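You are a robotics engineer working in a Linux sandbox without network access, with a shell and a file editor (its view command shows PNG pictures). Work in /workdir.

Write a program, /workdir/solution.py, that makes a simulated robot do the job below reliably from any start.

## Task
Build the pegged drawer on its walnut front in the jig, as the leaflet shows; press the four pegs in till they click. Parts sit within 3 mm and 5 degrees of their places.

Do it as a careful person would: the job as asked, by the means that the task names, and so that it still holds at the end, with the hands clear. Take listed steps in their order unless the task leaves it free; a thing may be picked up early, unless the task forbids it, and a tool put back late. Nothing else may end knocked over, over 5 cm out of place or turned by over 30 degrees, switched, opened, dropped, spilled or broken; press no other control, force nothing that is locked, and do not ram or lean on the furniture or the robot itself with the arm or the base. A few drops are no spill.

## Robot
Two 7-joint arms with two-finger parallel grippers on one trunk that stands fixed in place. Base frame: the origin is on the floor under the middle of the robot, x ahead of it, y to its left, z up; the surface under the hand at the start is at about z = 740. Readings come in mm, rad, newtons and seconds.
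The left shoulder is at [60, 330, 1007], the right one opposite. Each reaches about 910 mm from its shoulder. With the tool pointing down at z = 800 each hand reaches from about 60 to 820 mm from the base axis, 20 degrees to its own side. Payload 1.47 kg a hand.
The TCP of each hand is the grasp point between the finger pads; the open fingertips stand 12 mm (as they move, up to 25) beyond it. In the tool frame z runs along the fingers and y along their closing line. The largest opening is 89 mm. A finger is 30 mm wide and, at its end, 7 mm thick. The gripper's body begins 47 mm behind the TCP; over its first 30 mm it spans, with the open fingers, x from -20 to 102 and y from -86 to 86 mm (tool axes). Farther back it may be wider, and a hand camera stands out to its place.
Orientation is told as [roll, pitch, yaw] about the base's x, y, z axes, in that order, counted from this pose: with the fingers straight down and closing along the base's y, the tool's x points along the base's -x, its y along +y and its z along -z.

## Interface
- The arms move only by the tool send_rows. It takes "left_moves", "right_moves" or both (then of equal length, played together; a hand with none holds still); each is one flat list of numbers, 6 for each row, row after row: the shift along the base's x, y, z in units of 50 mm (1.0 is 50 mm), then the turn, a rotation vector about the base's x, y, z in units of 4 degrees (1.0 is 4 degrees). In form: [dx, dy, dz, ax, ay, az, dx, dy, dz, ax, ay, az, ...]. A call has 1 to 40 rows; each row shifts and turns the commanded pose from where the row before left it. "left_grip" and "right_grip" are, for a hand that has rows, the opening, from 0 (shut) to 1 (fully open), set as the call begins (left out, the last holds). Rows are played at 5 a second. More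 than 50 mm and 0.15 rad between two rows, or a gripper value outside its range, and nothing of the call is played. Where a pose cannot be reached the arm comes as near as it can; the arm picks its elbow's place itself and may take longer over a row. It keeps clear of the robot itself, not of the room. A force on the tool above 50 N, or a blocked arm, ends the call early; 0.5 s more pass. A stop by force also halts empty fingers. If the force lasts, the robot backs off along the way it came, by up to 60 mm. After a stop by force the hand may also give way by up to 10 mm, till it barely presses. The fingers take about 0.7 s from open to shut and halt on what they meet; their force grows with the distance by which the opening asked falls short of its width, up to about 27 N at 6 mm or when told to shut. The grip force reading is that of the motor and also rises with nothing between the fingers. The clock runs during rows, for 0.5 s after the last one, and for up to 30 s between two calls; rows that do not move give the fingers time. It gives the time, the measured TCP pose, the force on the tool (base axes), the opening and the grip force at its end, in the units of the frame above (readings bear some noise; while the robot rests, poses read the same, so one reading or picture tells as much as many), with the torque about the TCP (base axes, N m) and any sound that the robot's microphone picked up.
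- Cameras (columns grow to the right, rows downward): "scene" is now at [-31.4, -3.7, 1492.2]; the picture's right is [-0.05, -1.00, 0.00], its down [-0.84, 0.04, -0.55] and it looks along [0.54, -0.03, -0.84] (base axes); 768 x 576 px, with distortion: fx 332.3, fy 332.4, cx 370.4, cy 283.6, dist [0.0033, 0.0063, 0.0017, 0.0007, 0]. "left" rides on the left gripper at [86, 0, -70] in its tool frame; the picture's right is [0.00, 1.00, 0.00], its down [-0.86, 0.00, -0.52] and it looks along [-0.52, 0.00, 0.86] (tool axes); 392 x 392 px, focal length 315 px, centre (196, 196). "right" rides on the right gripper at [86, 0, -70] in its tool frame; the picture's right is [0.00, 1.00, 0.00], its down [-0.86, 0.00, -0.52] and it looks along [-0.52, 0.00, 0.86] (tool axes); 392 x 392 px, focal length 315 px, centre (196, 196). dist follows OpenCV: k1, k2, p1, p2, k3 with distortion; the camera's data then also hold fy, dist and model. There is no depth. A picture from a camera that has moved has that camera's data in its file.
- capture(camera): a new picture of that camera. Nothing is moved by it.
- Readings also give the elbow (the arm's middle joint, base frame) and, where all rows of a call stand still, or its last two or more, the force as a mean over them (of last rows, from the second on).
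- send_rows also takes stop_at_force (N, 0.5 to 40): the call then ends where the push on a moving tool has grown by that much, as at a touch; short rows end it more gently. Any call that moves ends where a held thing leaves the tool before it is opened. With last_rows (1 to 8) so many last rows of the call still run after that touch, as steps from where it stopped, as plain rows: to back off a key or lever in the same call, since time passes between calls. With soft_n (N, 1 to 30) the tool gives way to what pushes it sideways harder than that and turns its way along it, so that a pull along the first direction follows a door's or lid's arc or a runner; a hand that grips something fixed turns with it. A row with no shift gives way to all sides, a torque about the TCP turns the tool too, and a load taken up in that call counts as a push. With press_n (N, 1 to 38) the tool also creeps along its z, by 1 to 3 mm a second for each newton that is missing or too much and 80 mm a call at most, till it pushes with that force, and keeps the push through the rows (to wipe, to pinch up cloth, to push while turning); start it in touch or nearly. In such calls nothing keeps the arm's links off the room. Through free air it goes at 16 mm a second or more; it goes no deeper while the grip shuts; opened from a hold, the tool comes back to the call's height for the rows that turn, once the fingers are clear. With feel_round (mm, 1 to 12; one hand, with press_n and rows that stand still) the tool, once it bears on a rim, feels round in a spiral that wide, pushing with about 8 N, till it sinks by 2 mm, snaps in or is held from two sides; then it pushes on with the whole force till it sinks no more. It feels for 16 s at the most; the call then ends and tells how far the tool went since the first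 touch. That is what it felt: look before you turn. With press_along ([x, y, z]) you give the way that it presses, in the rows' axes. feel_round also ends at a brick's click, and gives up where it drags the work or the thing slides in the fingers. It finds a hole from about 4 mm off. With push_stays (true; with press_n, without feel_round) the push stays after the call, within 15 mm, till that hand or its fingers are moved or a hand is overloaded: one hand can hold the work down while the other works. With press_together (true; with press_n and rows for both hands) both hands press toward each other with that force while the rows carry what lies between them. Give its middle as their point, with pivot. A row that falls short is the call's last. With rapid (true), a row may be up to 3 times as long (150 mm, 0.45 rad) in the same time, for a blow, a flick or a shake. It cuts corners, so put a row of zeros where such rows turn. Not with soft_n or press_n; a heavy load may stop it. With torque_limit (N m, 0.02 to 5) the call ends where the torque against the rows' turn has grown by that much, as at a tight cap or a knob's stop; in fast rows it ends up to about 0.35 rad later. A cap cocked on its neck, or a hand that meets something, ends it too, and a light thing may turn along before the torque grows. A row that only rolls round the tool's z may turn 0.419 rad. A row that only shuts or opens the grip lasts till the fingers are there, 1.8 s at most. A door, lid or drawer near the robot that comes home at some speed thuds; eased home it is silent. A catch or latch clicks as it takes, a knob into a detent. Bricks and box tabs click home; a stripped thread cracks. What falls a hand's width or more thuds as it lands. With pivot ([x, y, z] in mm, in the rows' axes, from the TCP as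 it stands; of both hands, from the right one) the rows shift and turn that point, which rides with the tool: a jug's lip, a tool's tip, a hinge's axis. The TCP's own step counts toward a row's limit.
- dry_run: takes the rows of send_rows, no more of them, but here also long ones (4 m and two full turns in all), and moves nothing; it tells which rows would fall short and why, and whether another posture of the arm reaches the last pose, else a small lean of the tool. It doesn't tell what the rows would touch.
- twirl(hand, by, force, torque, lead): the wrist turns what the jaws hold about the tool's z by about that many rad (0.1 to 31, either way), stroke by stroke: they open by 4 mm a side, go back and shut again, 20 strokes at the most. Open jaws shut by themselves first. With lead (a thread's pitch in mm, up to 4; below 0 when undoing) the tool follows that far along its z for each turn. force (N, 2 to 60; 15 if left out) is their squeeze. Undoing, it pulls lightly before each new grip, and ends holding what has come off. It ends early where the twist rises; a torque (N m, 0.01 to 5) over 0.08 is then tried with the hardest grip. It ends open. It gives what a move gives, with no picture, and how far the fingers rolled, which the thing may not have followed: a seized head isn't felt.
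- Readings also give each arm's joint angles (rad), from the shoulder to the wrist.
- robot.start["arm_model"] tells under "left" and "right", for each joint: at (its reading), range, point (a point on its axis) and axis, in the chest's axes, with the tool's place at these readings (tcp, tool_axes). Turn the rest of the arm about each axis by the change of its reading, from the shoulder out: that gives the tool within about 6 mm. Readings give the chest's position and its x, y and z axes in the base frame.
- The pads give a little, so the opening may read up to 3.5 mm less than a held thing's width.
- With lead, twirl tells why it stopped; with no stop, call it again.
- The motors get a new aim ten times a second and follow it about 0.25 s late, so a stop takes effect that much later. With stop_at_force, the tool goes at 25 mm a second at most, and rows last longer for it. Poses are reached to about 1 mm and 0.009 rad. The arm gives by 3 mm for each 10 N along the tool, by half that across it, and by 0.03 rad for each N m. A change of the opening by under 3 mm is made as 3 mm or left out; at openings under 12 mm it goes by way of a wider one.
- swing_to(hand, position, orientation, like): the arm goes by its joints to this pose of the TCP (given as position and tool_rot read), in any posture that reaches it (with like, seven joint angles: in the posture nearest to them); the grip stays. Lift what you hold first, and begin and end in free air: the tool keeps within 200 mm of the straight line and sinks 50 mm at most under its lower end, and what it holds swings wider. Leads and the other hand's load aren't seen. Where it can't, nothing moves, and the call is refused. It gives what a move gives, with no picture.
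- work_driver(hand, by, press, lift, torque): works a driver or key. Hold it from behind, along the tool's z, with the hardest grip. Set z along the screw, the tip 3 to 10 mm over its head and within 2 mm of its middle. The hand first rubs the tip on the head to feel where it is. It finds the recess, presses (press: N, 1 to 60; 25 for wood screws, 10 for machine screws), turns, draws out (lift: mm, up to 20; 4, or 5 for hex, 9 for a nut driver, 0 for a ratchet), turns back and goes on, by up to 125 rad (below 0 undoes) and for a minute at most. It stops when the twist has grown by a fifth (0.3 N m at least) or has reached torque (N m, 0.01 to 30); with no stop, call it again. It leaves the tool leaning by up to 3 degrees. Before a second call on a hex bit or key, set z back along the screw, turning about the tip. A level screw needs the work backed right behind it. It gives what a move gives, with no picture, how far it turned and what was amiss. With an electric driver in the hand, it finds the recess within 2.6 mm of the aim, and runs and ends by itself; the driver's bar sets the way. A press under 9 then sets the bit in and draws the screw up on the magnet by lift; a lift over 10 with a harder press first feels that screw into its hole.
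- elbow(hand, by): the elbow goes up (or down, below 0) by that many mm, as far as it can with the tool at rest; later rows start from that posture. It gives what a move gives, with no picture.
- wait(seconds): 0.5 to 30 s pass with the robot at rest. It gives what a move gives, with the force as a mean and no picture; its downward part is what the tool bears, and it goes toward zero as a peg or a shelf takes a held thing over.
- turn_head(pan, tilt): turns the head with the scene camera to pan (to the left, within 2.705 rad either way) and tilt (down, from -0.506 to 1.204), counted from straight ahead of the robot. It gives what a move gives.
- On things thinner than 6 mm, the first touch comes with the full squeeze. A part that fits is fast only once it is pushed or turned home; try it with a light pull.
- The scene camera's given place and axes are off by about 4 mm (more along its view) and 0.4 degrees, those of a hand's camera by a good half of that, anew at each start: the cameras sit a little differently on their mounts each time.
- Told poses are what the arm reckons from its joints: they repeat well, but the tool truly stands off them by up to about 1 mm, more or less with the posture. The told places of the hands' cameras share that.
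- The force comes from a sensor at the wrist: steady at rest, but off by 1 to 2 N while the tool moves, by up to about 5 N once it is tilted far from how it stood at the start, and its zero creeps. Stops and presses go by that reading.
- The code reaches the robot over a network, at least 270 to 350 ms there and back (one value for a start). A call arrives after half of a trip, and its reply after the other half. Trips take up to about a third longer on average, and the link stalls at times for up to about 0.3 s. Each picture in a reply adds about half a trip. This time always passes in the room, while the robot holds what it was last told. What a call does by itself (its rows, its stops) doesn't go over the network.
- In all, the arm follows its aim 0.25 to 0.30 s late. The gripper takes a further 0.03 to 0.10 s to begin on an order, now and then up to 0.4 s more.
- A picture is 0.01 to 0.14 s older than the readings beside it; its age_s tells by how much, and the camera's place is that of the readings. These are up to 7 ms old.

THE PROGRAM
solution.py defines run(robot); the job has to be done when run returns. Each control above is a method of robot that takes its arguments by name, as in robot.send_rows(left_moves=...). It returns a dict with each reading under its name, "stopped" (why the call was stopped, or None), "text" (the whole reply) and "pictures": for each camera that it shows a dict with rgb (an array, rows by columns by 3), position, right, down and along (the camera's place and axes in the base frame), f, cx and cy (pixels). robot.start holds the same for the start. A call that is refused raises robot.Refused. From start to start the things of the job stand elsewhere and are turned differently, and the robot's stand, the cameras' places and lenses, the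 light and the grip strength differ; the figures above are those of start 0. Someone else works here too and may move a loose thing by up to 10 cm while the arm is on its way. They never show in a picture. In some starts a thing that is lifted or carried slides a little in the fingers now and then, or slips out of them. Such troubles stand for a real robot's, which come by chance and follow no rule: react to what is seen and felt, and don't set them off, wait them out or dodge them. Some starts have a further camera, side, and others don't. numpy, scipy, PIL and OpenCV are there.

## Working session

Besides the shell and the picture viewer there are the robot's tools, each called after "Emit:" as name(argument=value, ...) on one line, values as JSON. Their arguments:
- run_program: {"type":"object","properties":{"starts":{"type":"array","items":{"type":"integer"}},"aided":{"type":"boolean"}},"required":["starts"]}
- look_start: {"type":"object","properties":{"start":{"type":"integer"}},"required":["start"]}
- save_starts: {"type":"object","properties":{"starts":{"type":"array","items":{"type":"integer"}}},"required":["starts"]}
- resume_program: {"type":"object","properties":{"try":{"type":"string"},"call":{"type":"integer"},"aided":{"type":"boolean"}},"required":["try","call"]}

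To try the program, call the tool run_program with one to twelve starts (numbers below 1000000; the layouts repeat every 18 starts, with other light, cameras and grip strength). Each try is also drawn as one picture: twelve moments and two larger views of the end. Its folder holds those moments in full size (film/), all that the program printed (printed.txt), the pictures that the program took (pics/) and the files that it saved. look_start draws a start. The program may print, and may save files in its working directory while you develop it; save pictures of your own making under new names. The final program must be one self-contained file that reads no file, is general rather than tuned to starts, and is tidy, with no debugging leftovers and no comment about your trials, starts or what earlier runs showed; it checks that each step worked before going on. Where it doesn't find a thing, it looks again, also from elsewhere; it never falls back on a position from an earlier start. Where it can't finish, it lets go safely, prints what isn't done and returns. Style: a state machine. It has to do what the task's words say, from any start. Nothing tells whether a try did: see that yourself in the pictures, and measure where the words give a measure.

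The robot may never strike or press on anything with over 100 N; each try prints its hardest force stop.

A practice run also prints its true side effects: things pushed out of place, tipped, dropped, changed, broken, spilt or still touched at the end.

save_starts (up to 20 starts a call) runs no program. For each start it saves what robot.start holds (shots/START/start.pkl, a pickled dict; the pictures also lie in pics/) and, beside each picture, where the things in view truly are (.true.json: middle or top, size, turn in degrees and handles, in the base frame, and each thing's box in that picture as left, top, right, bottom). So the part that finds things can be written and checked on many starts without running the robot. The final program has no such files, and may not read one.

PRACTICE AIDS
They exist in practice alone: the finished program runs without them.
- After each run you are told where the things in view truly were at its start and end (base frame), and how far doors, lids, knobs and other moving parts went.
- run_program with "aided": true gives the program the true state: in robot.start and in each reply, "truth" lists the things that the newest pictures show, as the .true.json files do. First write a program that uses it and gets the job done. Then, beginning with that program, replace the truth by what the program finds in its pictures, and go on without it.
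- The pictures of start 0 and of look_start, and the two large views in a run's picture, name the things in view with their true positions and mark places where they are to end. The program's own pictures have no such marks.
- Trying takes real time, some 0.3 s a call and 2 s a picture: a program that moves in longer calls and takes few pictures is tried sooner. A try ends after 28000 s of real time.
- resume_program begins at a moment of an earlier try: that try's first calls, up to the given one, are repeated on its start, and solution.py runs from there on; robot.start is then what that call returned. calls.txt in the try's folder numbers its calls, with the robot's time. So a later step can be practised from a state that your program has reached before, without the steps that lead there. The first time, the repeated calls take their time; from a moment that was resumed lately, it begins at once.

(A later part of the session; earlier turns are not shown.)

```bash
cd /workdir && sed -n 251,500p src/d_arm.py
```

```text
    def press(self, contact, forces, goal):
        """Press a point of the tool down toward the goal, with each force in turn, till a snap is heard or it is there.

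        Tells whether it snapped. The arm bends outward under the load; each stage steers against that,
        so as not to drag the work along.
        """
        start, unloaded = self.pose()(contact), np.array(self.read('wrist_force'))
        aside, guess = (goal - start) * (1, 1, 0), BEND * level(heading(start - self.chain.shoulder))
        aside *= norm(aside) > 1.5
        bend, steered = guess, np.zeros(3)

        def stage(force):
            nonlocal bend, steered
            self.send([self.aim + share * (aside - bend * force - steered) for share in (0.3, 0.6, 0.85, 1, 1)],
                      press_n=float(force), press_along=[0, 0, -1])
            steered, load = aside - bend * force, self.read('wrist_force') - unloaded
            drift = (self.pose()(contact) - start - steered - SIDEWAYS_GIVE * load) * (1, 1, 0)
            bend = (drift * load[2] + guess * 25) / (load[2] ** 2 + 25)
            note('press', force, self.pose()(contact) - start, load, bend, self.pose()(contact)[2] - goal[2], self.cell.reading.get('heard'))
            return self.cell.reading.get('heard') is not None

        for force in forces:
            snapped = stage(force)
            if snapped or self.pose()(contact)[2] < goal[2]:
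                break
        for force in np.arange(force - 8, 2, -8):
            stage(force)
        stage(2)
        return snapped

    def leg(self, a, b, winding, curved, step):
        """Poses from a to b; winding adds whole turns of yaw, and a curved leg goes round the shoulder."""
        (tilt_a, yaw_a), (tilt_b, yaw_b) = tilt_and_yaw(a), tilt_and_yaw(b)
        yaw = wrap(yaw_b - yaw_a) + 360 * winding
        out_a, out_b = a.p - self.chain.shoulder, b.p - self.chain.shoulder
        swing = wrap(heading(out_b) - heading(out_a)) if curved else 0.0
        out_b = turn(-swing * Z) @ out_b
        length = norm(out_b - out_a) + np.radians(abs(swing)) * max(norm(out_a), norm(out_b))
        return [tool_at(self.chain.shoulder + turn(share * swing * Z) @ (out_a + share * (out_b - out_a)),
                        yaw_a + share * yaw, tilt_a + share * (tilt_b - tilt_a))
                for share in eased(max(length / step, (abs(yaw) + norm(tilt_b - tilt_a)) / 8))]

    def raised(self, pose, height):
        """The pose lifted to that height and drawn toward the shoulder as far as the reach demands."""
        pose = pose + max(0.0, height - pose.p[2]) * Z
        for _ in range(30):
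            if self.chain.spare(pose) < 15:
                pose = pose - 10 * level(heading(pose.p - self.chain.shoulder))
        return pose

    def clear(self, postures, poses, surface, margins):
        """Whether the tool's surface points and the links keep the two margins that each body has."""
        centres, radii = (np.concatenate(part) for part in zip(*map(self.chain.links, postures)))
        trail = np.array([pose(surface) for pose in poses])
        trail = np.concatenate([trail, (trail[1:] + trail[:-1]) / 2])
        middles, size = trail.mean(1), norm(surface - surface.mean(0)).max()
        return all(clearance(centres, [body], radii) >= link_margin
                   and body.distance(trail[body.distance(middles) < size + margin]).min(initial=np.inf) >= margin
                   for body, (margin, link_margin) in margins.items())

    def passable(self, joints, poses, surface, margins):
        """Whether the arm can follow the poses from that posture on and touches nothing on the way."""
        postures = [joints]
        for pose in poses:
            postures.append(self.chain.solve(pose, postures[-1]))
            if postures[-1] is None or abs(postures[-1] - postures[-2]).max() > 0.6:
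                return False
        return self.clear(postures, poses, surface, margins)

    def surface(self, width=None):
        """Points on the gripper and on what it holds, in the tool frame."""
        points = gripper_points(self.read('width') if width is None else width)
        if self.load is None:
            return points
        return np.vstack([points, self.grasp(self.load.shape.skin(12))])

    def way_out(self, pose, joints, surface, margins):
        """The nearest pose beside the given one by way of which the tool gets up into the open."""
        for reach, way in [(0, 0), *itertools.product((25, 50, 90, 140), range(0, 360, 30))]:
            aside = pose + reach * raised_direction(way, 15)
            poses = self.leg(pose, aside, 0, False, 20) + self.leg(aside, self.raised(aside, 1040), 0, False, 30)
            if self.passable(joints, poses, surface, margins):
                return aside
        return pose

    def detours(self, start, goal, ways_out):
        """Lists of poses to pass between start and goal: none, over the top, out sideways and over, then at random."""
        top = max(start.p[2], goal.p[2])
        heights = [top, top + 40] + [height for height in (980, 1040, 1100, 1170) if height > top + 60]
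        yield []
        for height in heights:
            yield [self.raised(start, height), self.raised(goal, height)]
        first, last = ways_out
        for height in heights:
            yield [first, self.raised(first, height), self.raised(last, height), last]
        chance = np.random.default_rng(0)
        for _ in range(30):
            via = start.blend(goal, chance.random()).turned(chance.normal(0, (12, 12, 40))) + chance.normal((0, 0, 60), 70)
            first, last = (chance.choice([pose @ Pose(-reach * Z), pose + reach * Z])
                           for pose, reach in zip((start, goal), chance.uniform(0, 120, 2)))
            yield [first, self.raised(via, TABLE + 100), last]

    def margins(self, ends, surface, share):
        """For each obstacle, the margins of the tool and of the links on a way between two (pose, posture) ends."""
        margins = {}
        for body in self.obstacles():
            tool, links = zip(*((clearance(pose(surface), [body]), clearance(centres, [body], radii))
                                for pose, joints in ends for centres, radii in [self.chain.links(joints)]))
            margin = min(10 if self.load is None else 18, tool[0] - 1.5, max(tool[1] - 1.5, -3))
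            margins[body] = min(margin, share * margin) - 2 * (1 - share), min(0, links[0] - 10, max(links[1] - 10, -20))
        return margins

    def routes(self, start, goal, surface):
        """Paths from start to goal that keep clear of everything, the simplest and the widest first."""
        posture = self.chain.solve(goal)
        ends = (start, self.joints()), (goal, self.joints() if posture is None else posture)
        if clearance(goal(surface), self.other().bodies()) < 10:
            return
        for share in (1, 0.5):
            margins = self.margins(ends, surface, share)
            for vias in self.detours(start, goal, (self.way_out(*end, surface, margins) for end in ends)):
                marks, main = [start, *vias, goal], len(vias) // 2
                for curved, winding in itertools.product((False, True), (0, 1, -1)) if len(vias) != 3 else [(False, 0)]:
                    poses = [pose for k, (a, b) in enumerate(zip(marks, marks[1:])) if k == main or not a.near(b, 0.1, 0.1)
                             for pose in self.leg(a, b, winding * (k == main), curved and k == main, 40 if self.load is None else 22)]
                    if self.passable(self.joints(), [start] + poses, surface, margins):
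                        yield poses

    def glide(self, goal, width=None):
        """Go to the goal by rows, along a clear path that the robot confirms to be in reach."""
        if not self.pose().near(self.aim, 2, 0.8):
            self.aim = self.pose()
        for poses in itertools.islice(self.routes(self.aim, goal, self.surface(width)), 4):
            rows, _ = self.rows(poses[::-(len(poses) // 40 + 1)][::-1])
            if 'fall short' not in self.cell.robot.dry_run(**rows)['text']:
                if self.send(poses, width):
                    raise Trouble(f'the {self.name} hand was stopped on its way')
                return self.arrive(goal)
            note('dry run refused', self.name)
        if self.other().make_way():
            return self.glide(goal, width)
        note('stuck', self, goal)
        raise Trouble(f'the {self.name} hand has no clear way')

    def aloft(self, pose, joints):
        """A pose above the given one from which the arm can swing over everything on the table, and its posture."""
        (tilt, yaw), obstacles = tilt_and_yaw(pose), self.obstacles()
        for aside, twist in itertools.product((0, 70, 140), (0, 25, -25, 50, -50, 80, -80)):
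            above = self.raised(tool_at(pose.p + aside * self.way * Y, yaw + twist, tilt * min(1, 30 / max(norm(tilt), 1))), 1070)
            posture = self.chain.solve(above, joints)
            if posture is not None and abs(posture[6]) < 2.75 and self.room(above, self.read('width'), obstacles, joints) > 16:
                return above, posture
        return pose, joints

    def swing(self, goal, joints):
        """Go by the joints to a pose and posture, if the way is clear; tells whether it was."""
        postures = np.linspace(self.joints(), joints, 30)
        if not self.clear(postures, [self.chain.forward(q)[0] for q in postures], self.surface(), dict.fromkeys(self.obstacles(), (15, 0))):
            return False
        try:
            self.cell.reading = self.cell.robot.swing_to(
                hand=self.name, position=goal.p.tolist(), like=joints.tolist(),
                orientation=Rotation.from_matrix(goal.R @ DOWN).as_euler('xyz').tolist())
        except self.cell.robot.Refused:
            return False
        self.aim = self.pose()
        note('swing', self, self.cell.reading['stopped'])
        return True

    def travel(self, goal, width=None):
        """Go to the goal by a clear way. Rows let the elbow sag, so an empty hand swings over long distances."""
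        joints = self.chain.solve(goal)
        if joints is None:
            raise Trouble(f'the place is out of the {self.name} hand\'s reach')
        far = (abs(joints - self.joints()) > (0.45, 9, 0.45, 9, 1.2, 9, 2.2)).any() and not self.pose().near(goal, 100, 45)
        if far and self.load is None:
            if self.pose().p[2] < 1060:
                self.glide(self.aloft(self.pose(), self.joints())[0])
            if not self.swing(*self.aloft(goal, joints)) and self.other().make_way():
                self.swing(*self.aloft(goal, joints))
        if width is not None or not self.pose().near(goal, 2, 1):
            self.glide(goal, width)
        sag = self.chain.forward(joints)[1][3, 2] - self.chain.forward(self.joints())[1][3, 2]
        if sag > 6 and abs(self.joints()[2] - joints[2]) > 0.45:
            self.cell.reading = self.cell.robot.elbow(hand=self.name, by=float(sag))
            note('swing', self, 'elbow %.0f' % sag)
            self.arrive(goal)

    def park(self):
        self.yielding = True
        try:
            self.travel(self.home)
        finally:
            self.yielding = False

    def make_way(self):
        """Park an idle hand for the sake of the other one; tells whether it moved."""
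        if self.load or self.yielding or self.pose().near(self.home, 5, 5):
            return False
        note('makes way', self.name)
        self.park()
        return True

    def sight(self, pose, marks, screens):
        """The share of the marks that the camera sees from a tool pose, with the fingers open."""
        camera = pose @ self.camera
        local = camera.local(marks)
        framed = abs(local[:, :2]).max(1) < 0.56 * local[:, 2]
        return np.sum(in_sight(marks[framed], camera.p, screens + self.hull(pose, OPEN)[:-2])) / len(marks)

    def viewpoint(self, target, distance, cost, avoid=(), marks=None):
        """The tool pose of least cost(pose, direction to the camera) from which the camera sees the marks about a target.

        It keeps clear of the bodies in avoid too.
        """
        obstacles = self.obstacles() + list(avoid)
        marks = np.array([target] if marks is None else marks)
        screens = [body for body in obstacles if body.distance(target) > -1 and body.name != 'path']
        tilts = [np.zeros(3)] + [size * level(way) for size in (15, 30, 45, 60, 72) for way in range(0, 360, 30)]
        options = []
        for tilt, yaw, farther in itertools.product(tilts, range(0, 360, 20), (1, 1.2, 1.5, 1.9)):
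            pose = tool_at((0, 0, 0), yaw, tilt)
            pose = pose + (target - (pose @ self.camera)(np.array((0, -0.1, 1)) * distance * farther))
            if self.chain.spare(pose) > 12:
                options.append((cost(pose, unit(pose(self.camera.p) - target)) + norm(tilt) / 45 + 4 * (farther - 1), pose))
        best, least = None, np.inf
        for price, pose in sorted(options, key=lambda option: option[0])[:1500]:
            if price < least:
                price += self.chain.strain(pose)
            if price < least:
                share = self.sight(pose, marks, screens)
                price += 4 * (1 - share)
                if share >= 0.4 and price < least and self.room(pose, OPEN, obstacles) > 20:
                    best, least = pose, price
        if best is None:
            raise Trouble(f'the {self.name} hand cannot get a view')
        return best

    def look(self):
        picture = self.cell.robot.capture(camera=self.name)['pictures'][self.name]
        note('picture', self.name, picture, self.cell)
        last, self.view = self.view, View(picture, self.mount, self.hull()[:-1] + self.other().bodies())
        if last and last.told.near(self.view.told, 70, 8):
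            self.view.place(self.view.told, last.slack)
        return self.view
```

```bash
cd /workdir && cat src/e_cell.py
```

```text
# ---------------------------------------------------------------- what is on the table

# How far a body may be off along and about its axes, by how it is supported.
FIXED = np.array([0.01, 0.01, 0.01, 0.001, 0.001, 0.001])
LYING = np.array([3, 3, 0.7, 0.2, 0.2, 2])
STANDING = np.array([1, 1, 0.5, 1, 0.6, 0.7])
HELD = np.array([3, 1, 3, 0.4, 2.5, 0.4])


def from_direction(wanted):
    """A viewpoint cost that prefers the camera in that direction from its target."""
    return lambda pose, direction: angle_between(direction, wanted) / 15


class Cell:
    """The robot and what is known of the things before it. A body whose pose is None has not been found."""

    def __init__(self, robot):
        self.robot, self.reading = robot, robot.start
        self.arms = [Arm(self, 'left'), Arm(self, 'right')]
        self.head_mount = self.extent = None
        self.table = Body('table', Block((-500, 1500, -1200, 1200, TABLE - 100, TABLE)), Pose())
        self.columns = [Body('arm base', Block((-85, 85, -85, 85, -270, 0)), Pose(arm.chain.shoulder)) for arm in self.arms]
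        self.front = Body('front', FRONT)
        self.sides = {way: Body(f'{name} side', SIDES[way]) for way, name in ((1, 'left'), (-1, 'right'))}
        self.back, self.bottom = Body('back', BACK), Body('bottom', BOTTOM)
        self.pegs = [Body('peg', PEG) for _ in range(4)]
        self.side_stand, self.bottom_stand = Body('side stand', SIDE_STAND), Body('bottom stand', BOTTOM_STAND)
        self.rack, self.leaflet = Body('rack', RACK), Body('leaflet', LEAFLET)
        self.haze = []      # room that the arms keep out of while a part in it is not yet measured

    def parts(self):
        return [*self.sides.values(), self.back, self.bottom, *self.pegs]

    def jig(self):
        return [Body('jig', shape, self.front.pose @ Pose(-30 * Z)) for shape in (JIG, *JIG_BARS)]

    def bodies(self):
        bodies = [self.table, *self.columns, self.front, self.side_stand, self.bottom_stand, self.rack, self.leaflet, *self.parts()]
        if self.front.pose:
            bodies += self.jig()
        if self.extent is not None:
            bodies.append(Body('rail', RAIL, Pose((self.extent[1, 0], self.extent[:, 1].mean(), TABLE))))
        if self.leaflet.pose:
            bodies.append(Body('prop', LEAFLET_PROP, self.leaflet.pose @ LEAFLET_LEAN.inverse()))
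        return [body for body in bodies if body.pose]

    def things(self, but=()):
        """The bodies that stand on the table."""
        return [body for body in self.bodies() if body is not self.table and body not in but]

    def nearest_arms(self, point):
        return sorted(self.arms, key=lambda arm: norm(point - arm.chain.shoulder))

    def head_view(self, pan=0.0, tilt=0.98):
        """A picture of the head camera, with both arms out of its way."""
        for arm in self.arms:
            arm.park()
        if norm(np.subtract(self.reading['head pan, tilt'], (pan, tilt))) > 0.02:
            self.reading = self.robot.turn_head(pan=pan, tilt=tilt)
        picture = self.robot.capture(camera='scene')['pictures']['scene']
        note('picture', 'scene', picture, self)
        return View(picture, self.head_mount, [body for arm in self.arms for body in arm.bodies()])

    def hand_view(self, target, distance, direction, arm=None, marks=None):
        """A picture of the target from about that direction, by the given or else the nearer hand."""
        for arm in [arm] if arm else self.nearest_arms(target):
            if norm((arm.other().pose().p - target)[:2]) < 350:
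                arm.other().park()
            try:
                pose = arm.viewpoint(target, distance, from_direction(direction), marks=marks)
            except Trouble:
                continue
            arm.travel(pose, OPEN)
            return arm.look()
        raise Trouble('neither hand can get a view')

    def look_round(self, target, distance):
        """Pictures of the target by both hands, each from its own side."""
        views = []
        for arm in self.arms:
            try:
                arm.travel(arm.viewpoint(target, distance, from_direction(raised_direction(130 * arm.way, 45))), OPEN)
                views.append(arm.look())
            except Trouble:
                arm.park()
        return views

    def on_table(self, points, margin=0):
        return ((points[:, :2] > self.extent[0] + margin) & (points[:, :2] < self.extent[1] - margin)).all()

    def refit(self, views, body, slack, yaw_slack=4.0, play=LYING, riders=()):
        """Fit a body that has at most shifted and turned on its support; tells how well the pictures agree."""
        others = self.things()
        step = max(norm(view.pose.p - body.middle()) for view in views) / 250
        yaw_step = np.degrees(step / body.size() * 2.5)
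        centre = body.middle()
        search(views, [body, *riders], others, Pose(centre), {0: (slack, step), 1: (slack, step), 5: (yaw_slack, yaw_step)})
        foot = np.append(body.middle()[:2], body.corners()[:, 2].min())
        adjust(views, {body: (Pose(foot, self.front.pose.R), play)}, others, (3, 2, 1.5, 1.5))
        share, count = agreement(views, body, others)
        note('fitted', self, views)
        note('refit', body.name, body.pose, share, count)
        return share if count >= 15 else 0.0

    def credible(self, views, part, least):
        """Whether the pictures show the part's colour, and that share of its edges, where it is thought to be."""
        others = self.things([part])
        (share, count), (own, other) = agreement(views, part, others), colouring(views, part, others)
        note('credible', part.name, share, count, own, other)
        coloured = own > 0.25 and other < 0.3 if part.shape is PEG else own > 0.5 and other < 0.12
        return count >= 15 and share > least and coloured

    def refit_lying(self, views, part, slack):
        play = LYING * (1, 1, 1, 1, 1, 250 / part.size())
        self.refit(views, part, slack, 140 * slack / part.size(), play)
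        search(views, [part], self.things(), part.pose, {part.long_axis(): (part.size() / 3.5, 1)}, np.full(6, 0.0005))
        return self.refit(views, part, 1, 140 / part.size(), play)

    def view_stand(self, stand):
        """A close picture of a fixture, which is fitted again with the parts that stand in it."""
        height, distance, elevation = {self.side_stand: (112, 270, 55), self.bottom_stand: (115, 320, 45), self.rack: (30, 200, 60)}[stand]
        view = self.hand_view(stand.pose(height * Z), distance, raised_direction(180, elevation))
        before = stand.pose
        riders = [(part, before.inverse() @ part.pose) for part in self.parts()
                  if part.pose and part.upright() and stand.distance(part.pose((0, 0, part.shape.low[2] + 5))) < 0]
        if self.refit([view], stand, 18, play=LYING * (1, 1, 0.1, 0.1, 0.1, 1), riders=[part for part, _ in riders]) < 0.45:
            stand.pose = before
        for part, place in riders:
            part.pose = stand.pose @ place
        return view

    def view_rack(self, pegs, slots):
        """Put the pegs, as far as they go, in those of the rack's slots in which a peg is seen."""
        for peg in pegs:
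            peg.pose = None
        view = self.view_stand(self.rack)
        poses = [self.rack.pose @ slot for slot in slots]
        for peg, pose in zip(pegs, [pose for pose in poses if colouring([view], Body('peg', PEG, pose), self.things())[0] > 0.4]):
            peg.pose = pose

    def views_of_table(self, near):
        """A picture of the head camera, then close ones of the whole table, first where the head does not see it."""
        view = self.head_view()
        yield view
        unseen = grid(self.extent[0] + 20, self.extent[1] - 20, 25)
        unseen = unseen[np.all([body.distance(unseen) > 3 for body in self.things()], axis=0)]
        worth = np.where(view.shows(unseen + 5 * Z, self.things()), 0.1, 1) / (150 + norm(unseen - near)) ** 2
        neighbours = norm(unseen[:, None] - unseen) < 150
        for _ in range(16):
            if not worth.any():
                return
            patch = neighbours[(neighbours @ worth).argmax()] & (worth > 0)
            middle = np.average(unseen[patch], 0, worth[patch])
            try:
                view = self.hand_view(middle, 380, Z, marks=unseen[patch] + 5 * Z)
            except Trouble:
                worth[patch] = 0
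                continue
            worth[view.shows(unseen + 5 * Z, self.things()) | (norm(unseen - middle) < 40)] = 0
            yield view

    def strays(self, view, part):
        """What the view shows of the part's colour on the table that no known thing accounts for."""
        mat = Block((*(self.extent + [[12], [-12]]).T.ravel(), TABLE - 1, TABLE), colour='mat')
        return Strays(view, part.shape.colour, [Body('mat', mat, Pose()), *self.things([part])])

    def fit_loose(self, views, part):
        """Fit a part that is roughly known, whichever way round it lies; tells whether the fit is to be trusted."""
        others, size, fits = self.things([part]), part.size(), []
        on_table = part.pose.near(rested(part), size / 12 + 5, 12 + 400 / size)
        for pose, free in itertools.product(flips(part), [False] * on_table + [True] * (len(views) > 1)):
            part.pose = pose
            if free:
                frame, slew = Pose(part.middle(), pose.R), np.where(np.arange(3) == part.long_axis(), 6, 400 / size)
                search(views, [part], others, frame, {axis: (4, 1) for axis in range(3)})
                adjust(views, {part: (frame, np.append((3, 3, 3), slew))}, others, (5, 4, 3, 2, 1.5, 1.5))
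            else:
                part.pose = rested(part)
                self.refit_lying(views, part, size / 40 + 4)
            if self.credible(views, part, 0.55 if part.shape is PEG else 0.62):
                fits.append((support(views, part, others) * (0.9 if free else 1), part.pose))
        note('lies', part.name, [round(fit[0]) for fit in fits])
        if fits:
            part.pose = max(fits, key=lambda fit: fit[0])[1]
            note('fitted', self, views)
            note('lies', part.pose)
        return bool(fits)

    def examine(self, part, strays, point):
        """Look from several sides at what may be the part, till it is clear how it lies; tells whether it is."""
        seen, size = [strays], part.size()
        for azimuth, elevation in ((180, 90), (120, 50), (240, 50), (0, 60)):
            self.haze = [Body('haze', Block((-size / 2, size / 2) * 2 + (-size, size * 0.75)), Pose(point))]
            part.pose = None
            try:
                view = self.hand_view(point, 170 + 0.6 * size, raised_direction(azimuth, elevation))
            except Trouble:
                continue
            finally:
                self.haze = []
            seen.append(self.strays(view, part))
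            if len(seen) == 2 and view.shows(point[None] + 5 * Z, self.things()) and not len(seen[1].toward(point, size + 40)):
                break
            part.pose = cover(seen, part.shape, point, self.bodies())
            point = part.middle()
            if self.fit_loose([strays.view for strays in seen[1:]], part):
                return True
        part.pose = None
        return False

    def locate(self, part):
        """Find a part that lies loose, on the table or on other things."""
        near, part.pose, ruled_out = (part.pose or self.front.pose).p, None, []
        for view in self.views_of_table(near):
            strays = self.strays(view, part)
            for point in strays.blobs(part.shape)[:3]:
                if all(norm(point - other) > part.size() / 3 for other in ruled_out):
                    note('blob', part.name, point)
                    if self.examine(part, strays, point):
                        return
                    ruled_out.append(point)
        raise Trouble(f'cannot find the {part.name}')

    def survey(self):
        """Find the jig, the stands with their parts, the rack and the leaflet with the head camera."""
        found = {}
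        for pan, tilt in ((0, 0.98), (0.4, 1.05), (-0.4, 1.05)):
            view = self.head_view(pan, tilt)
            self.extent = table_extent(view) if self.extent is None else self.extent
            for name in LOOKS:
                if name not in found:
                    known = [Body(other, shape, pose @ place) for other, pose in found.items() for shape, place, _ in LOOKS[other]]
                    yaws, step = (span(30, 6), 12) if name == 'leaflet' else (span(15, 5), 5)
                    pose, score = spot(view, LOOKS[name], yaws, grid(*self.extent, step), known)
                    note('spot', name, pose, score)
                    if score > 0.6:
                        found[name] = pose
            if len(found) == 5:
                break
        missing = {'jig', 'bottom stand', 'side stand', 'rack'} - set(found)
        if missing:
            raise Trouble(f'cannot find the {" or the ".join(sorted(missing))}')
        self.front.pose = found['jig'] @ Pose(30 * Z)
        self.side_stand.pose, self.bottom_stand.pose, self.rack.pose = found['side stand'], found['bottom stand'], found['rack']
        self.bottom.pose = self.bottom_stand.pose @ BOTTOM_SLOT
        for way, side in self.sides.items():
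            side.pose = self.side_stand.pose @ SIDE_SLOTS[way]
        if 'leaflet' in found:
            self.leaflet.pose = found['leaflet'] @ LEAFLET_LEAN
            self.refit([view], self.leaflet, 70, 10)

    def calibrate(self):
        """Measure the front with each hand from several sides; that also shows how the hands' cameras sit."""
        rough, poses, pictures = self.front.pose, [], []
        for arm in self.arms:
            views, azimuth = [], heading(rough.p - arm.chain.shoulder)
            for yaw, slant in zip(azimuth + arm.way * np.array([50, 140, 220, 300]), (30, 5, 40, 5)):
                def cost(pose, direction):
                    return abs(wrap(tilt_and_yaw(pose)[1] - yaw)) / 20 + abs(angle_between(direction, Z) - slant) / 10
                arm.travel(arm.viewpoint(self.front.pose.p, 250, cost), OPEN)
                views.append(arm.look())
            arm.mount = arm.mount @ calibrate(views, self.front, self.things([self.front]))
            share, _ = agreement(views, self.front, self.things())
            note('calibrated', arm.name, self.front.pose, arm.mount, share)
            if share < 0.65:
                arm.mount, self.front.pose = Pose(), rough
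                raise Trouble(f'the {arm.name} camera does not show the front clearly')
            poses.append(self.front.pose)
            pictures.append(views)
            arm.park()
        middle = poses[0].blend(poses[1], 0.5)
        self.front.pose = placed(middle.p, heading(middle.R[:, 0]))
        for arm, views in zip(self.arms, pictures):
            arm.mount = arm.mount @ adjust(views, {self.front: (self.front.pose, FIXED)}, self.things(), mount_play=MOUNT_PLAY)

    def align_head(self):
        """Find from the measured jig how the head camera sits, and correct what was found with it."""
        self.head_mount = None
        view = self.head_view()
        told, seen = view.pose, [Body('front', FRONT, self.front.pose), *self.jig()]
        search([view], seen, [], self.front.pose, {0: (26, 1.3), 1: (26, 1.3)})
        error = self.front.pose.p - seen[0].pose.p
        view.place(told + error)
        adjust([view], {body: (body.pose, FIXED) for body in [self.front, *self.jig()]}, (), (2, 1.5, 1.5), MOUNT_PLAY)
        self.head_mount = told.inverse() @ view.pose
        note('head', self.head_mount)
        self.extent = table_extent(view)
        for body in (self.side_stand, self.bottom_stand, self.rack, self.leaflet, *self.parts()):
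            body.pose = body.pose and body.pose + error
        if self.leaflet.pose:
            self.refit([view], self.leaflet, 20, 3)

    def measure(self, arm, partners, watcher, focus, slid):
        """Fit the held part and the parts that it is to join, in the pictures of its hand and of the watching one.

        Where the part may have slid in the fingers, or is not seen where it was, it is searched for first.
        """
        part, tool, others, size = arm.load, arm.pose(), self.things(), arm.load.size()
        views = [arm.look()] + ([watcher.look()] if watcher else [])
        for body in partners:
            body.pose = body.rest or body.pose
        freedom = {body: (body.pose, FIXED if body is self.front else STANDING * 0.6) for body in partners}
        grip, closing = tool @ Pose(15 * Z), tool.R[:, 1]
        upright = Pose(grip.p, np.array([unit(np.cross(closing, Z)), closing, unit(Z - closing[2] * closing)]).T)
        far = {0: (size / 2.5, 2), 2: (size / 4, 2), 4: (1200 / size + 9, 180 / size)}
        near = {0: (max(5, size / 20), 1), 2: (size / 11, 1), 4: (600 / size + 3, 100 / size)}
        fine = {0: (2, 0.5), 2: (4, 0.5)}

        def fit(drop, searches):
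            part.pose = tool @ arm.grasp - drop * Z
            for ranges in searches:
                search(views, [part], others, upright, ranges, np.array([0.006, 0, 0.002, 0, 0.003, 0]) * (ranges is near))
                adjust(views, {part: (grip, HELD), **freedom}, others, (3, 2, 1.5, 1.5), focus=focus)
            return support(views, part, others) - abs(drop) / 8, part.pose

        for searches in ([{}], [near, fine], [far, near, fine])[slid:]:
            if near in searches:
                adjust(views, freedom, others, (4, 3, 2))
            drops = (0, 4, 8, 12, -4) if part.shape is PEG and near in searches else (0,)
            _, part.pose = max((fit(drop, searches) for drop in drops), key=lambda result: result[0])
            if len(drops) > 1:
                adjust(views, {part: (grip, HELD), **freedom}, others, (1.5, 1.5), focus=focus)
            note('fitted', self, views)
            note('measure', part.name, part.pose, len(searches), 'in hand moved', (tool @ arm.grasp).inverse() @ part.pose)
            if self.credible(views, part, 0.45 if part.shape is PEG else 0.57):
                return arm.hold(part)
        part.pose = tool @ arm.grasp
        raise Trouble(f'cannot see how the {part.name} sits in the fingers')
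```

```bash
cd /workdir && sed -n 1,330p src/f_job.py
```

```text
# ---------------------------------------------------------------- fitting the parts

class Grip:
    """A hold on a part. In the given frame the pads hold a point, the tool leans about its closing line,
    and the fingers' lowest corners reach that far below the point."""

    def __init__(self, cost, point, reach, yaw, lean, thickness, gap=10, frame=Pose()):
        pose = tool_at((0, 0, 0), yaw, lean * level(yaw + 90))
        across, _, along = -pose.R[2]
        inset = min(FINGER, reach / max(abs(across), 1e-6)) / 2
        pad = (np.sign(across) * (FINGER / 2 - inset), 0, fingertip(thickness) - (reach - inset * abs(across)) / along)
        self.pose = frame @ (pose + (point - pose(pad)))
        self.cost, self.thickness, self.opening = cost, thickness, thickness + 2 * gap


def slant(tool):
    """A cost for not pointing straight down."""
    tilt = angle_between(tool.R[:, 2], -Z)
    return tilt / 45 + (tilt / 45) ** 2 if tilt < 58 else np.inf


DITHER = [(0, 0), (0, 0), (0, 0), (1, 1), (-1, -1), (-1, 1), (1, -1), (2, 0), (-2, 0), (0, 2), (0, -2), (0, 0)]


class Fitting:
    """The work of putting one part in its place."""

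    lift = approach = None      # how far the part is lifted; from how far the fingers come
    hover = 30                  # how far over its place the part is first held
    spins = (0 * Z,)            # the turns that leave the part as it is
    lies = ()                   # the turns after which it can rest on the table
    holds = (0,)                # where along its length, from its middle, it may be held when it lies; the best first
    gap = 9                     # how far the open fingers then stand off it
    wobble = STANDING           # how far the part may be off where it stands
    heights = (0,)              # about how far over its place it may stick, and still be pressed home
    leans = 0                   # how far it may then lean
    loose = np.inf              # from this height on it is only caught on a rim, and can be lifted off

    def __init__(self, cell, part):
        self.cell, self.part = cell, part
        self.arm = self.grip = self.origin = self.watcher = self.post = None
        self.done = False
        self.setbacks = 0
        self.tried = []         # an arm, a tool pose with which it has been at the part, and a cost for doing so again

    def reluctance(self, arm, tool):
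        return sum(cost for other, pose, cost in self.tried if other is arm and tool.near(pose, 25, 35))

    def go_to(self, tool, approach, opening):
        """Bring the hand to the pose from which it approaches the part. If it cannot get there, that way is not tried again."""
        self.tried.append([self.arm, tool, np.inf])
        self.arm.travel(approach, opening)
        self.tried[-1][-1] = 4

    def burden(self, arm, poses, opening, limit):
        """A cost for holding the tool at the poses, or infinity if it is impossible or above the limit."""
        if not limit > 0 or min(map(arm.chain.spare, poses)) < 12:
            return np.inf
        obstacles = self.cell.things([self.part]) + arm.other().parked + [Body('table', self.cell.table.shape, Pose(Z))]
        room, strain = np.inf, 0.0
        for pose in poses:
            room = min(room, arm.room(pose, opening, obstacles))
            strain = max(strain, arm.chain.strain(pose) if room > -0.5 else np.inf)
            if strain >= limit:
                return np.inf
        return strain + 2 / (room + 1)

    def plan(self, places=None):
        """Choose the hand and the grip that can take the part and bring it to the places; tells whether there is one."""
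        part, screens = self.part, self.cell.things([self.part])
        spins, places = [Pose(R=turn(spin)) for spin in self.spins], places or self.places()
        best, least, skin = None, np.inf, part.skin()
        options = [(grip.cost + slant(part.pose @ grip.pose) + min(slant(places[0] @ spin @ grip.pose) for spin in spins), grip)
                   for grip in self.grips()]
        options = [(cost + norm(part.pose.p - arm.chain.shoulder) / 150, arm, grip) for cost, grip in options for arm in self.cell.arms]
        for cost, arm, grip in sorted(options, key=lambda option: option[0]):
            if cost >= least:
                break
            tool = part.pose @ grip.pose
            cost += self.reluctance(arm, tool)
            cost += self.burden(arm, [tool, tool @ Pose(-25 * Z), tool + self.lift * Z], grip.opening, least - cost)
            if cost < least:
                cost += 5 * max(0, 0.5 - arm.sight(tool @ Pose(-self.approach * Z), skin[norm(skin - tool.p) < 70], screens))
            for spin in spins if cost < least else ():
                tools = [place @ spin @ grip.pose for place in places]
                total = cost + norm(tool.way_to(tools[0])[1]) / 360
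                total += self.burden(arm, tools, grip.opening, least - total) if slant(tools[0]) < np.inf else np.inf
                if total < least:
                    best, least = (arm, grip, spin), total
        if best:
            self.arm, self.grip, spin = best
            part.pose, self.grip.pose = part.pose @ spin.inverse(), spin @ self.grip.pose
            note('plan', part.name, self.arm.name, least, self.grip.pose)
        return bool(best)

    def grips(self):
        """Grips across the part, from any face that is not turned down."""
        shape, pose, grips = self.part.shape, self.part.pose, []
        for along, up, way in itertools.product(range(3), range(3), (1, -1)):
            axes = np.eye(3)[along], np.cross(way * np.eye(3)[up], np.eye(3)[along]), way * np.eye(3)[up]
            length, width, height = abs(np.array(axes)) @ (shape.high - shape.low)
            if along != up and width < 75 and way * pose.R[2, up] > -0.3:
                frame, reach = Pose((shape.low + shape.high) / 2, np.array(axes).T), min(height / 2, 15)
                holds = self.holds if length > 100 else (0,)
                grips += [Grip(abs(hold - holds[0]) / 15 + 1 - way * pose.R[2, up], (hold, 0, height / 2 - reach), reach - 1.2,
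                               yaw, lean, width, self.gap, frame)
                          for hold in holds for yaw in (0, 180) for lean in span(60, 7.5)]
        return [grip for grip in grips if slant(pose @ grip.pose) < np.inf
                and shape.distance(grip.pose(gripper_points(grip.opening))).min() > 4]

    def plan_shift(self):
        """Plan to lay the part down where it can be taken for fitting; returns that pose, or None."""
        cell, part = self.cell, self.part
        others, spots = cell.things([part]), grid(cell.extent[0] + 40, cell.extent[1] - 40, 25)
        free = np.min([body.distance(spots + 5 * Z) for body in others], axis=0)
        costs = norm(spots - part.pose.p) / 400 + norm(spots - cell.front.pose.p) / 200 + 8 * np.exp(-free / (30 + part.size() / 2))
        for _ in range(7 if self.plan([part.pose]) else 0):
            spot = spots[costs.argmin()]
            costs[norm(spots - spot) < 140] = np.inf
            for lie, yaw in itertools.product([part.pose.R, *map(turn, self.lies)], (0, 90, -90, 180, 45, -45, 135, -135)):
                laid = Body(part.name, part.shape, placed(spot, yaw) @ Pose(R=lie))
                target = laid.pose = rested(laid) + (spot - laid.middle()) * (1, 1, 0)
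                if cell.on_table(laid.skin()) and clearance(laid.skin(), others) > 15:
                    now, part.pose = part.pose, target
                    handy, part.pose = self.plan(), now
                    if handy and self.plan([target, target + self.lift * Z]):
                        return target
        return None

    def escapes(self):
        """The headings along which the part can slide to where it lies more freely, each with a cost and a length."""
        cell, others, skin = self.cell, self.cell.things([self.part]), self.part.pose(self.part.shape.skin(5))
        lengths = np.arange(0, 300, 6)
        for way in range(0, 360, 10):
            trail = skin + lengths[:, None, None] * level(way)
            low, high = (np.min([body.distance(trail + height * Z).min(1) for body in others], axis=0) for height in (0, 120))
            free = np.cumprod((low > min(low[0], 3) - 1.5 - np.minimum(lengths / 20, 2.5)) & [cell.on_table(points, 25) for points in trail])
            costs = np.where(free * (lengths > 25), 60 / (low.clip(0) + 5) + 150 / (high.clip(0) + 15) + lengths / 40, np.inf)
            if costs.min() < np.inf:
                yield way, costs.min(), min(lengths[costs.argmin()], 50 + self.part.size() / 4)

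    def nudge(self):
        """Push the part along the table with shut fingers, away from what keeps them from gripping it."""
        cell, part, options = self.cell, self.part, []
        skin = part.pose(part.shape.skin(3))
        floor = skin[:, 2].min()
        tilts = [0 * Z] + [size * level(way) for size in (18, 35) for way in range(0, 360, 90)]
        for way, cost, length in self.escapes():
            frame = placed(np.append(part.middle()[:2], floor + 1.5), way)
            ahead, across, _ = frame.local(skin[skin[:, 2] < floor + 15]).T
            for twist, tilt, aside in itertools.product((0, 90, 180, 270), tilts, (0, 4, -4, 10, -10)):
                tool = tool_at((0, 0, 0), twist, tilt)
                points = tool(gripper_points(0))
                tip = points[points[:, 2] < points[:, 2].min() + 6]
                met = abs(across - aside) < np.ptp(tip[:, 1]) / 2
                if met.any():
                    reach = points[points[:, 2] < tip[:, 2].min() + 14, 0].max()
                    tool = frame @ (tool + (ahead[met].min() - 4 - reach, aside - tip[:, 1].mean(), -tip[:, 2].min()))
                    poses = [tool + 30 * Z] + [tool + share * (length + 4) * level(way) for share in np.linspace(0, 1, 7)]
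                    price = cost + abs(aside) / 8 + 20 / np.ptp(tip[:, 1]) + norm(tilt) / 20
                    options += [(price + norm(tool.p - arm.chain.shoulder) / 150 + self.reluctance(arm, tool), arm, poses) for arm in cell.arms]
        self.arm, (above, start, *_, end) = self.easiest(options, f'neither hand can get at the {part.name} as it lies')
        self.go_to(start, above, 0)
        if not self.arm.feel(start, 4, 4) or self.arm.pose().near(start, 2.5, 2):
            self.arm.feel(end, 8, 4)
        self.arm.line(self.arm.aim + 30 * Z + 3 * unit(start.p - end.p), 8)

    def easiest(self, options, excuse):
        """Of options (cost, arm, poses) for shut fingers, the arm and the poses of the best that is possible."""
        best, least = None, np.inf
        for cost, arm, poses in sorted(options, key=lambda option: option[0]):
            if cost < least:
                cost += self.burden(arm, poses, 0, least - cost)
            if cost < least:
                best, least = (arm, poses), cost
        if best is None:
            raise Trouble(excuse)
        return best

    def watch(self):
        """Put the other hand where its camera sees the joint while the part is brought to it."""
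        other, (points, cost, distance) = self.arm.other(), self.sight()
        if self.watcher is other and other.pose().near(self.post, 3, 2):
            return
        poses = self.places() + ([] if self.arm.load else [self.part.pose + self.lift * Z])
        ahead = [body for pose in poses for body in self.arm.bodies(pose @ self.grip.pose, self.grip.opening)]
        ahead += [Body('path', self.part.shape, pose) for pose in poses]
        marks = np.vstack([point + 12 * np.vstack([np.eye(3), -np.eye(3)[:2]]) + 3 * Z for point in points])
        self.watcher = None
        try:
            self.post = other.viewpoint(np.mean(points, axis=0), distance, cost, ahead, marks)
            other.travel(self.post, OPEN)
            self.watcher = other
        except Trouble as trouble:
            note('no watcher', trouble)
            other.park()

    def confirm(self, view):
        """Fit the part again where it waits to be taken; tells whether it is there, as far as the view can show that."""
        cell, part, before = self.cell, self.part, self.part.pose
        if len(outline(view, part, cell.things())[0]) < 25:
            return True
        if part.upright() and part.shape is not BACK:
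            cell.refit([view], part, 3, 1, self.wobble)
        else:
            cell.refit_lying([view], part, 4)
        return part.pose.near(before, 8, 12) and cell.credible([view], part, 0.45 if part.shape is PEG else 0.62)

    def find_in_stand(self, stand, slot):
        """Look for the part in its stand, and else all over the table."""
        last, self.part.pose = self.part.pose, stand.pose @ slot
        if not (last and last.near(self.part.pose, 90, 180) and self.confirm(self.cell.view_stand(stand))):
            self.part.pose = last
            self.cell.locate(self.part)

    def seen_in_place(self, views, heights):
        """Whether the views show the part in its place, or stuck at about one of the heights over it."""
        cell, part, last, fits = self.cell, self.part, self.part.pose, []
        for height in heights if views else ():
            part.pose = self.place() + height * Z
            if len(heights) > 1:
                search(views, [part], cell.things(), self.rim(), {2: (2 + heights[1] / 2, 0.7), 3: (self.leans, 3), 4: (self.leans, 3)})
            freedom = {body: (body.pose, FIXED if body is cell.front else STANDING) for body in [part, *self.partners()]}
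            adjust(views, freedom, cell.things())
            above = np.clip(part.pose.p[2] - self.place().p[2], 0, 1.15 * heights[-1])
            if part.pose.near(self.place() + above * Z, 2.5, 3 + self.leans * (above > 14)) and cell.credible(views, part, 0.5):
                fits.append((support(views, part, cell.things()), part.pose))
        part.pose = max(fits, key=lambda fit: fit[0])[1] if fits else last
        note('fitted', cell, views)
        note('in place', part.name, [round(fit[0]) for fit in fits], self.place().inverse() @ part.pose)
        return bool(fits)

    def look_at_place(self):
        """Pictures of the part's place, from beyond where the part may stick out of it."""
        part, last = self.part, self.part.pose
        part.pose = self.place() + self.heights[-1] * Z
        try:
            return self.cell.look_round(self.place()((part.shape.high[2] - 2) * Z), 150 + 0.6 * part.size())
        finally:
            part.pose = last

    def found_in_place(self):
        """Look whether a part that has left the fingers near its place has gone in there."""
        last = self.part.pose
        near = self.origin and last and norm((last.p - self.place().p)[:2]) < 40
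        return bool(near) and self.seen_in_place(self.look_at_place(), self.heights)

    def caught(self):
        return self.part.pose.p[2] > self.place().p[2] + self.loose

    def take(self):
        """Grip the part as planned, after a last look at it from just above, and lift it."""
        arm, part, grip = self.arm, self.part, self.grip
        approach = grip.pose @ Pose(-self.approach * Z)
        self.go_to(part.pose @ grip.pose, part.pose @ approach, grip.opening)
        if not self.confirm(arm.look()):
            raise Trouble(f'the {part.name} is not where it was')
        self.origin, goal = part.pose, part.pose @ grip.pose
        arm.line(part.pose @ approach)
        blocked = arm.feel(goal, 6, 4) and not arm.pose().near(goal, 2.5, 2)
        if blocked or not -3.5 < arm.shut() - grip.thickness < 1.7:
            self.let_go()
            raise Trouble(f'the fingers missed the {part.name}')
        tool = arm.pose()
        part.pose = tool @ Pose((goal.local(tool.p) * (-1, 0, -1))) @ grip.pose.inverse()
        arm.hold(part)
        arm.line(tool + self.lift * Z, 8)

    def measure(self, key, slid=False):
        """See how the part sits in the fingers, most exactly near its key point."""
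        self.cell.measure(self.arm, self.partners(), self.watcher, self.part.pose(key), slid)

    def bring(self, pose, key):
        """Carry the part over the pose given by the function, see how it hangs, and come down to just above."""
        arm = self.arm
        arm.travel(arm.carrying(pose() + (self.hover + 15 * bool(self.setbacks)) * Z))
        self.watch()
        self.measure(key, slid=True)
        if norm((self.part.pose(key) - pose()(key))[:2]) > 4:
            arm.line(arm.carrying(pose() + 0.6 * self.hover * Z), 8)
        arm.settle(arm.carrying(pose() + 4 * Z))
        self.measure(key)

    def enter(self, pose, key, depth, dither=(0.3, 0.3)):
        """Lower the key point by depth below the pose where it meets the rim; if it catches, lift, aim anew and retry."""
        arm = self.arm
        for offset in DITHER:
            shift = self.cell.front.pose.R @ np.append(np.multiply(offset, dither), 0)
            arm.settle(arm.carrying(pose() + shift + 2.5 * Z))
            arm.send(arm.steps(arm.carrying(pose() + shift - depth * Z)))
            self.measure(key)
            miss = self.part.pose(key) - pose()(key)
            note('enter', self.part.name, miss, arm.read('wrist_force'))
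            if miss[2] < -0.55 * depth:
                return
            arm.send(arm.steps(arm.aim + (depth + 2.5) * Z))
            self.measure(key)
        raise Trouble(f'the {self.part.name} does not go in')

    def let_go(self):
        arm = self.arm
        arm.open(self.grip.opening)
        arm.line(arm.pose() @ Pose(-self.approach * Z), 10)

    def put_down(self, pose):
        """Set the held part down softly at that pose, and let go."""
        arm = self.arm
        arm.travel(arm.carrying(pose + self.lift * Z))
        arm.feel(arm.carrying(pose - 2 * Z), 4)
        self.let_go()

    def push(self, forces):
        """Press the part's top down with shut fingers; tells whether it snapped home or got there."""
        top, home = (pose(self.part.shape.high * Z) for pose in (self.part.pose, self.place()))
        options = []
        for arm, lean, twist in itertools.product(self.cell.arms, (0, 10, -10, 20, -20), span(180, 30)):
            tool = Grip(0, top, 0, tilt_and_yaw(arm.pose())[1] + twist, lean, 0).pose
            options.append((abs(lean) / 3 + abs(twist) / 90 + 2.5 * (arm is not self.arm), arm, [tool + 15 * Z, tool + (home - top)]))
        self.arm, (above, _) = self.easiest(options, f'neither hand can get at the {self.part.name} to press it')
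        arm, contact = self.arm, above.local(top + 15 * Z)
        arm.travel(above, 0)
        snapped, left = False, -np.inf
        if arm.feel(above + (home[2] - top[2] - 21) * Z, 4, 3):
            snapped = arm.press(contact, forces, home - 3 * Z)
            left = arm.pose()(contact)[2] - home[2]
        arm.send(arm.straight(arm.aim + 30 * Z, 10))
        arm.aim = arm.pose()
        note('pushed', self.part.name, snapped, left)
```

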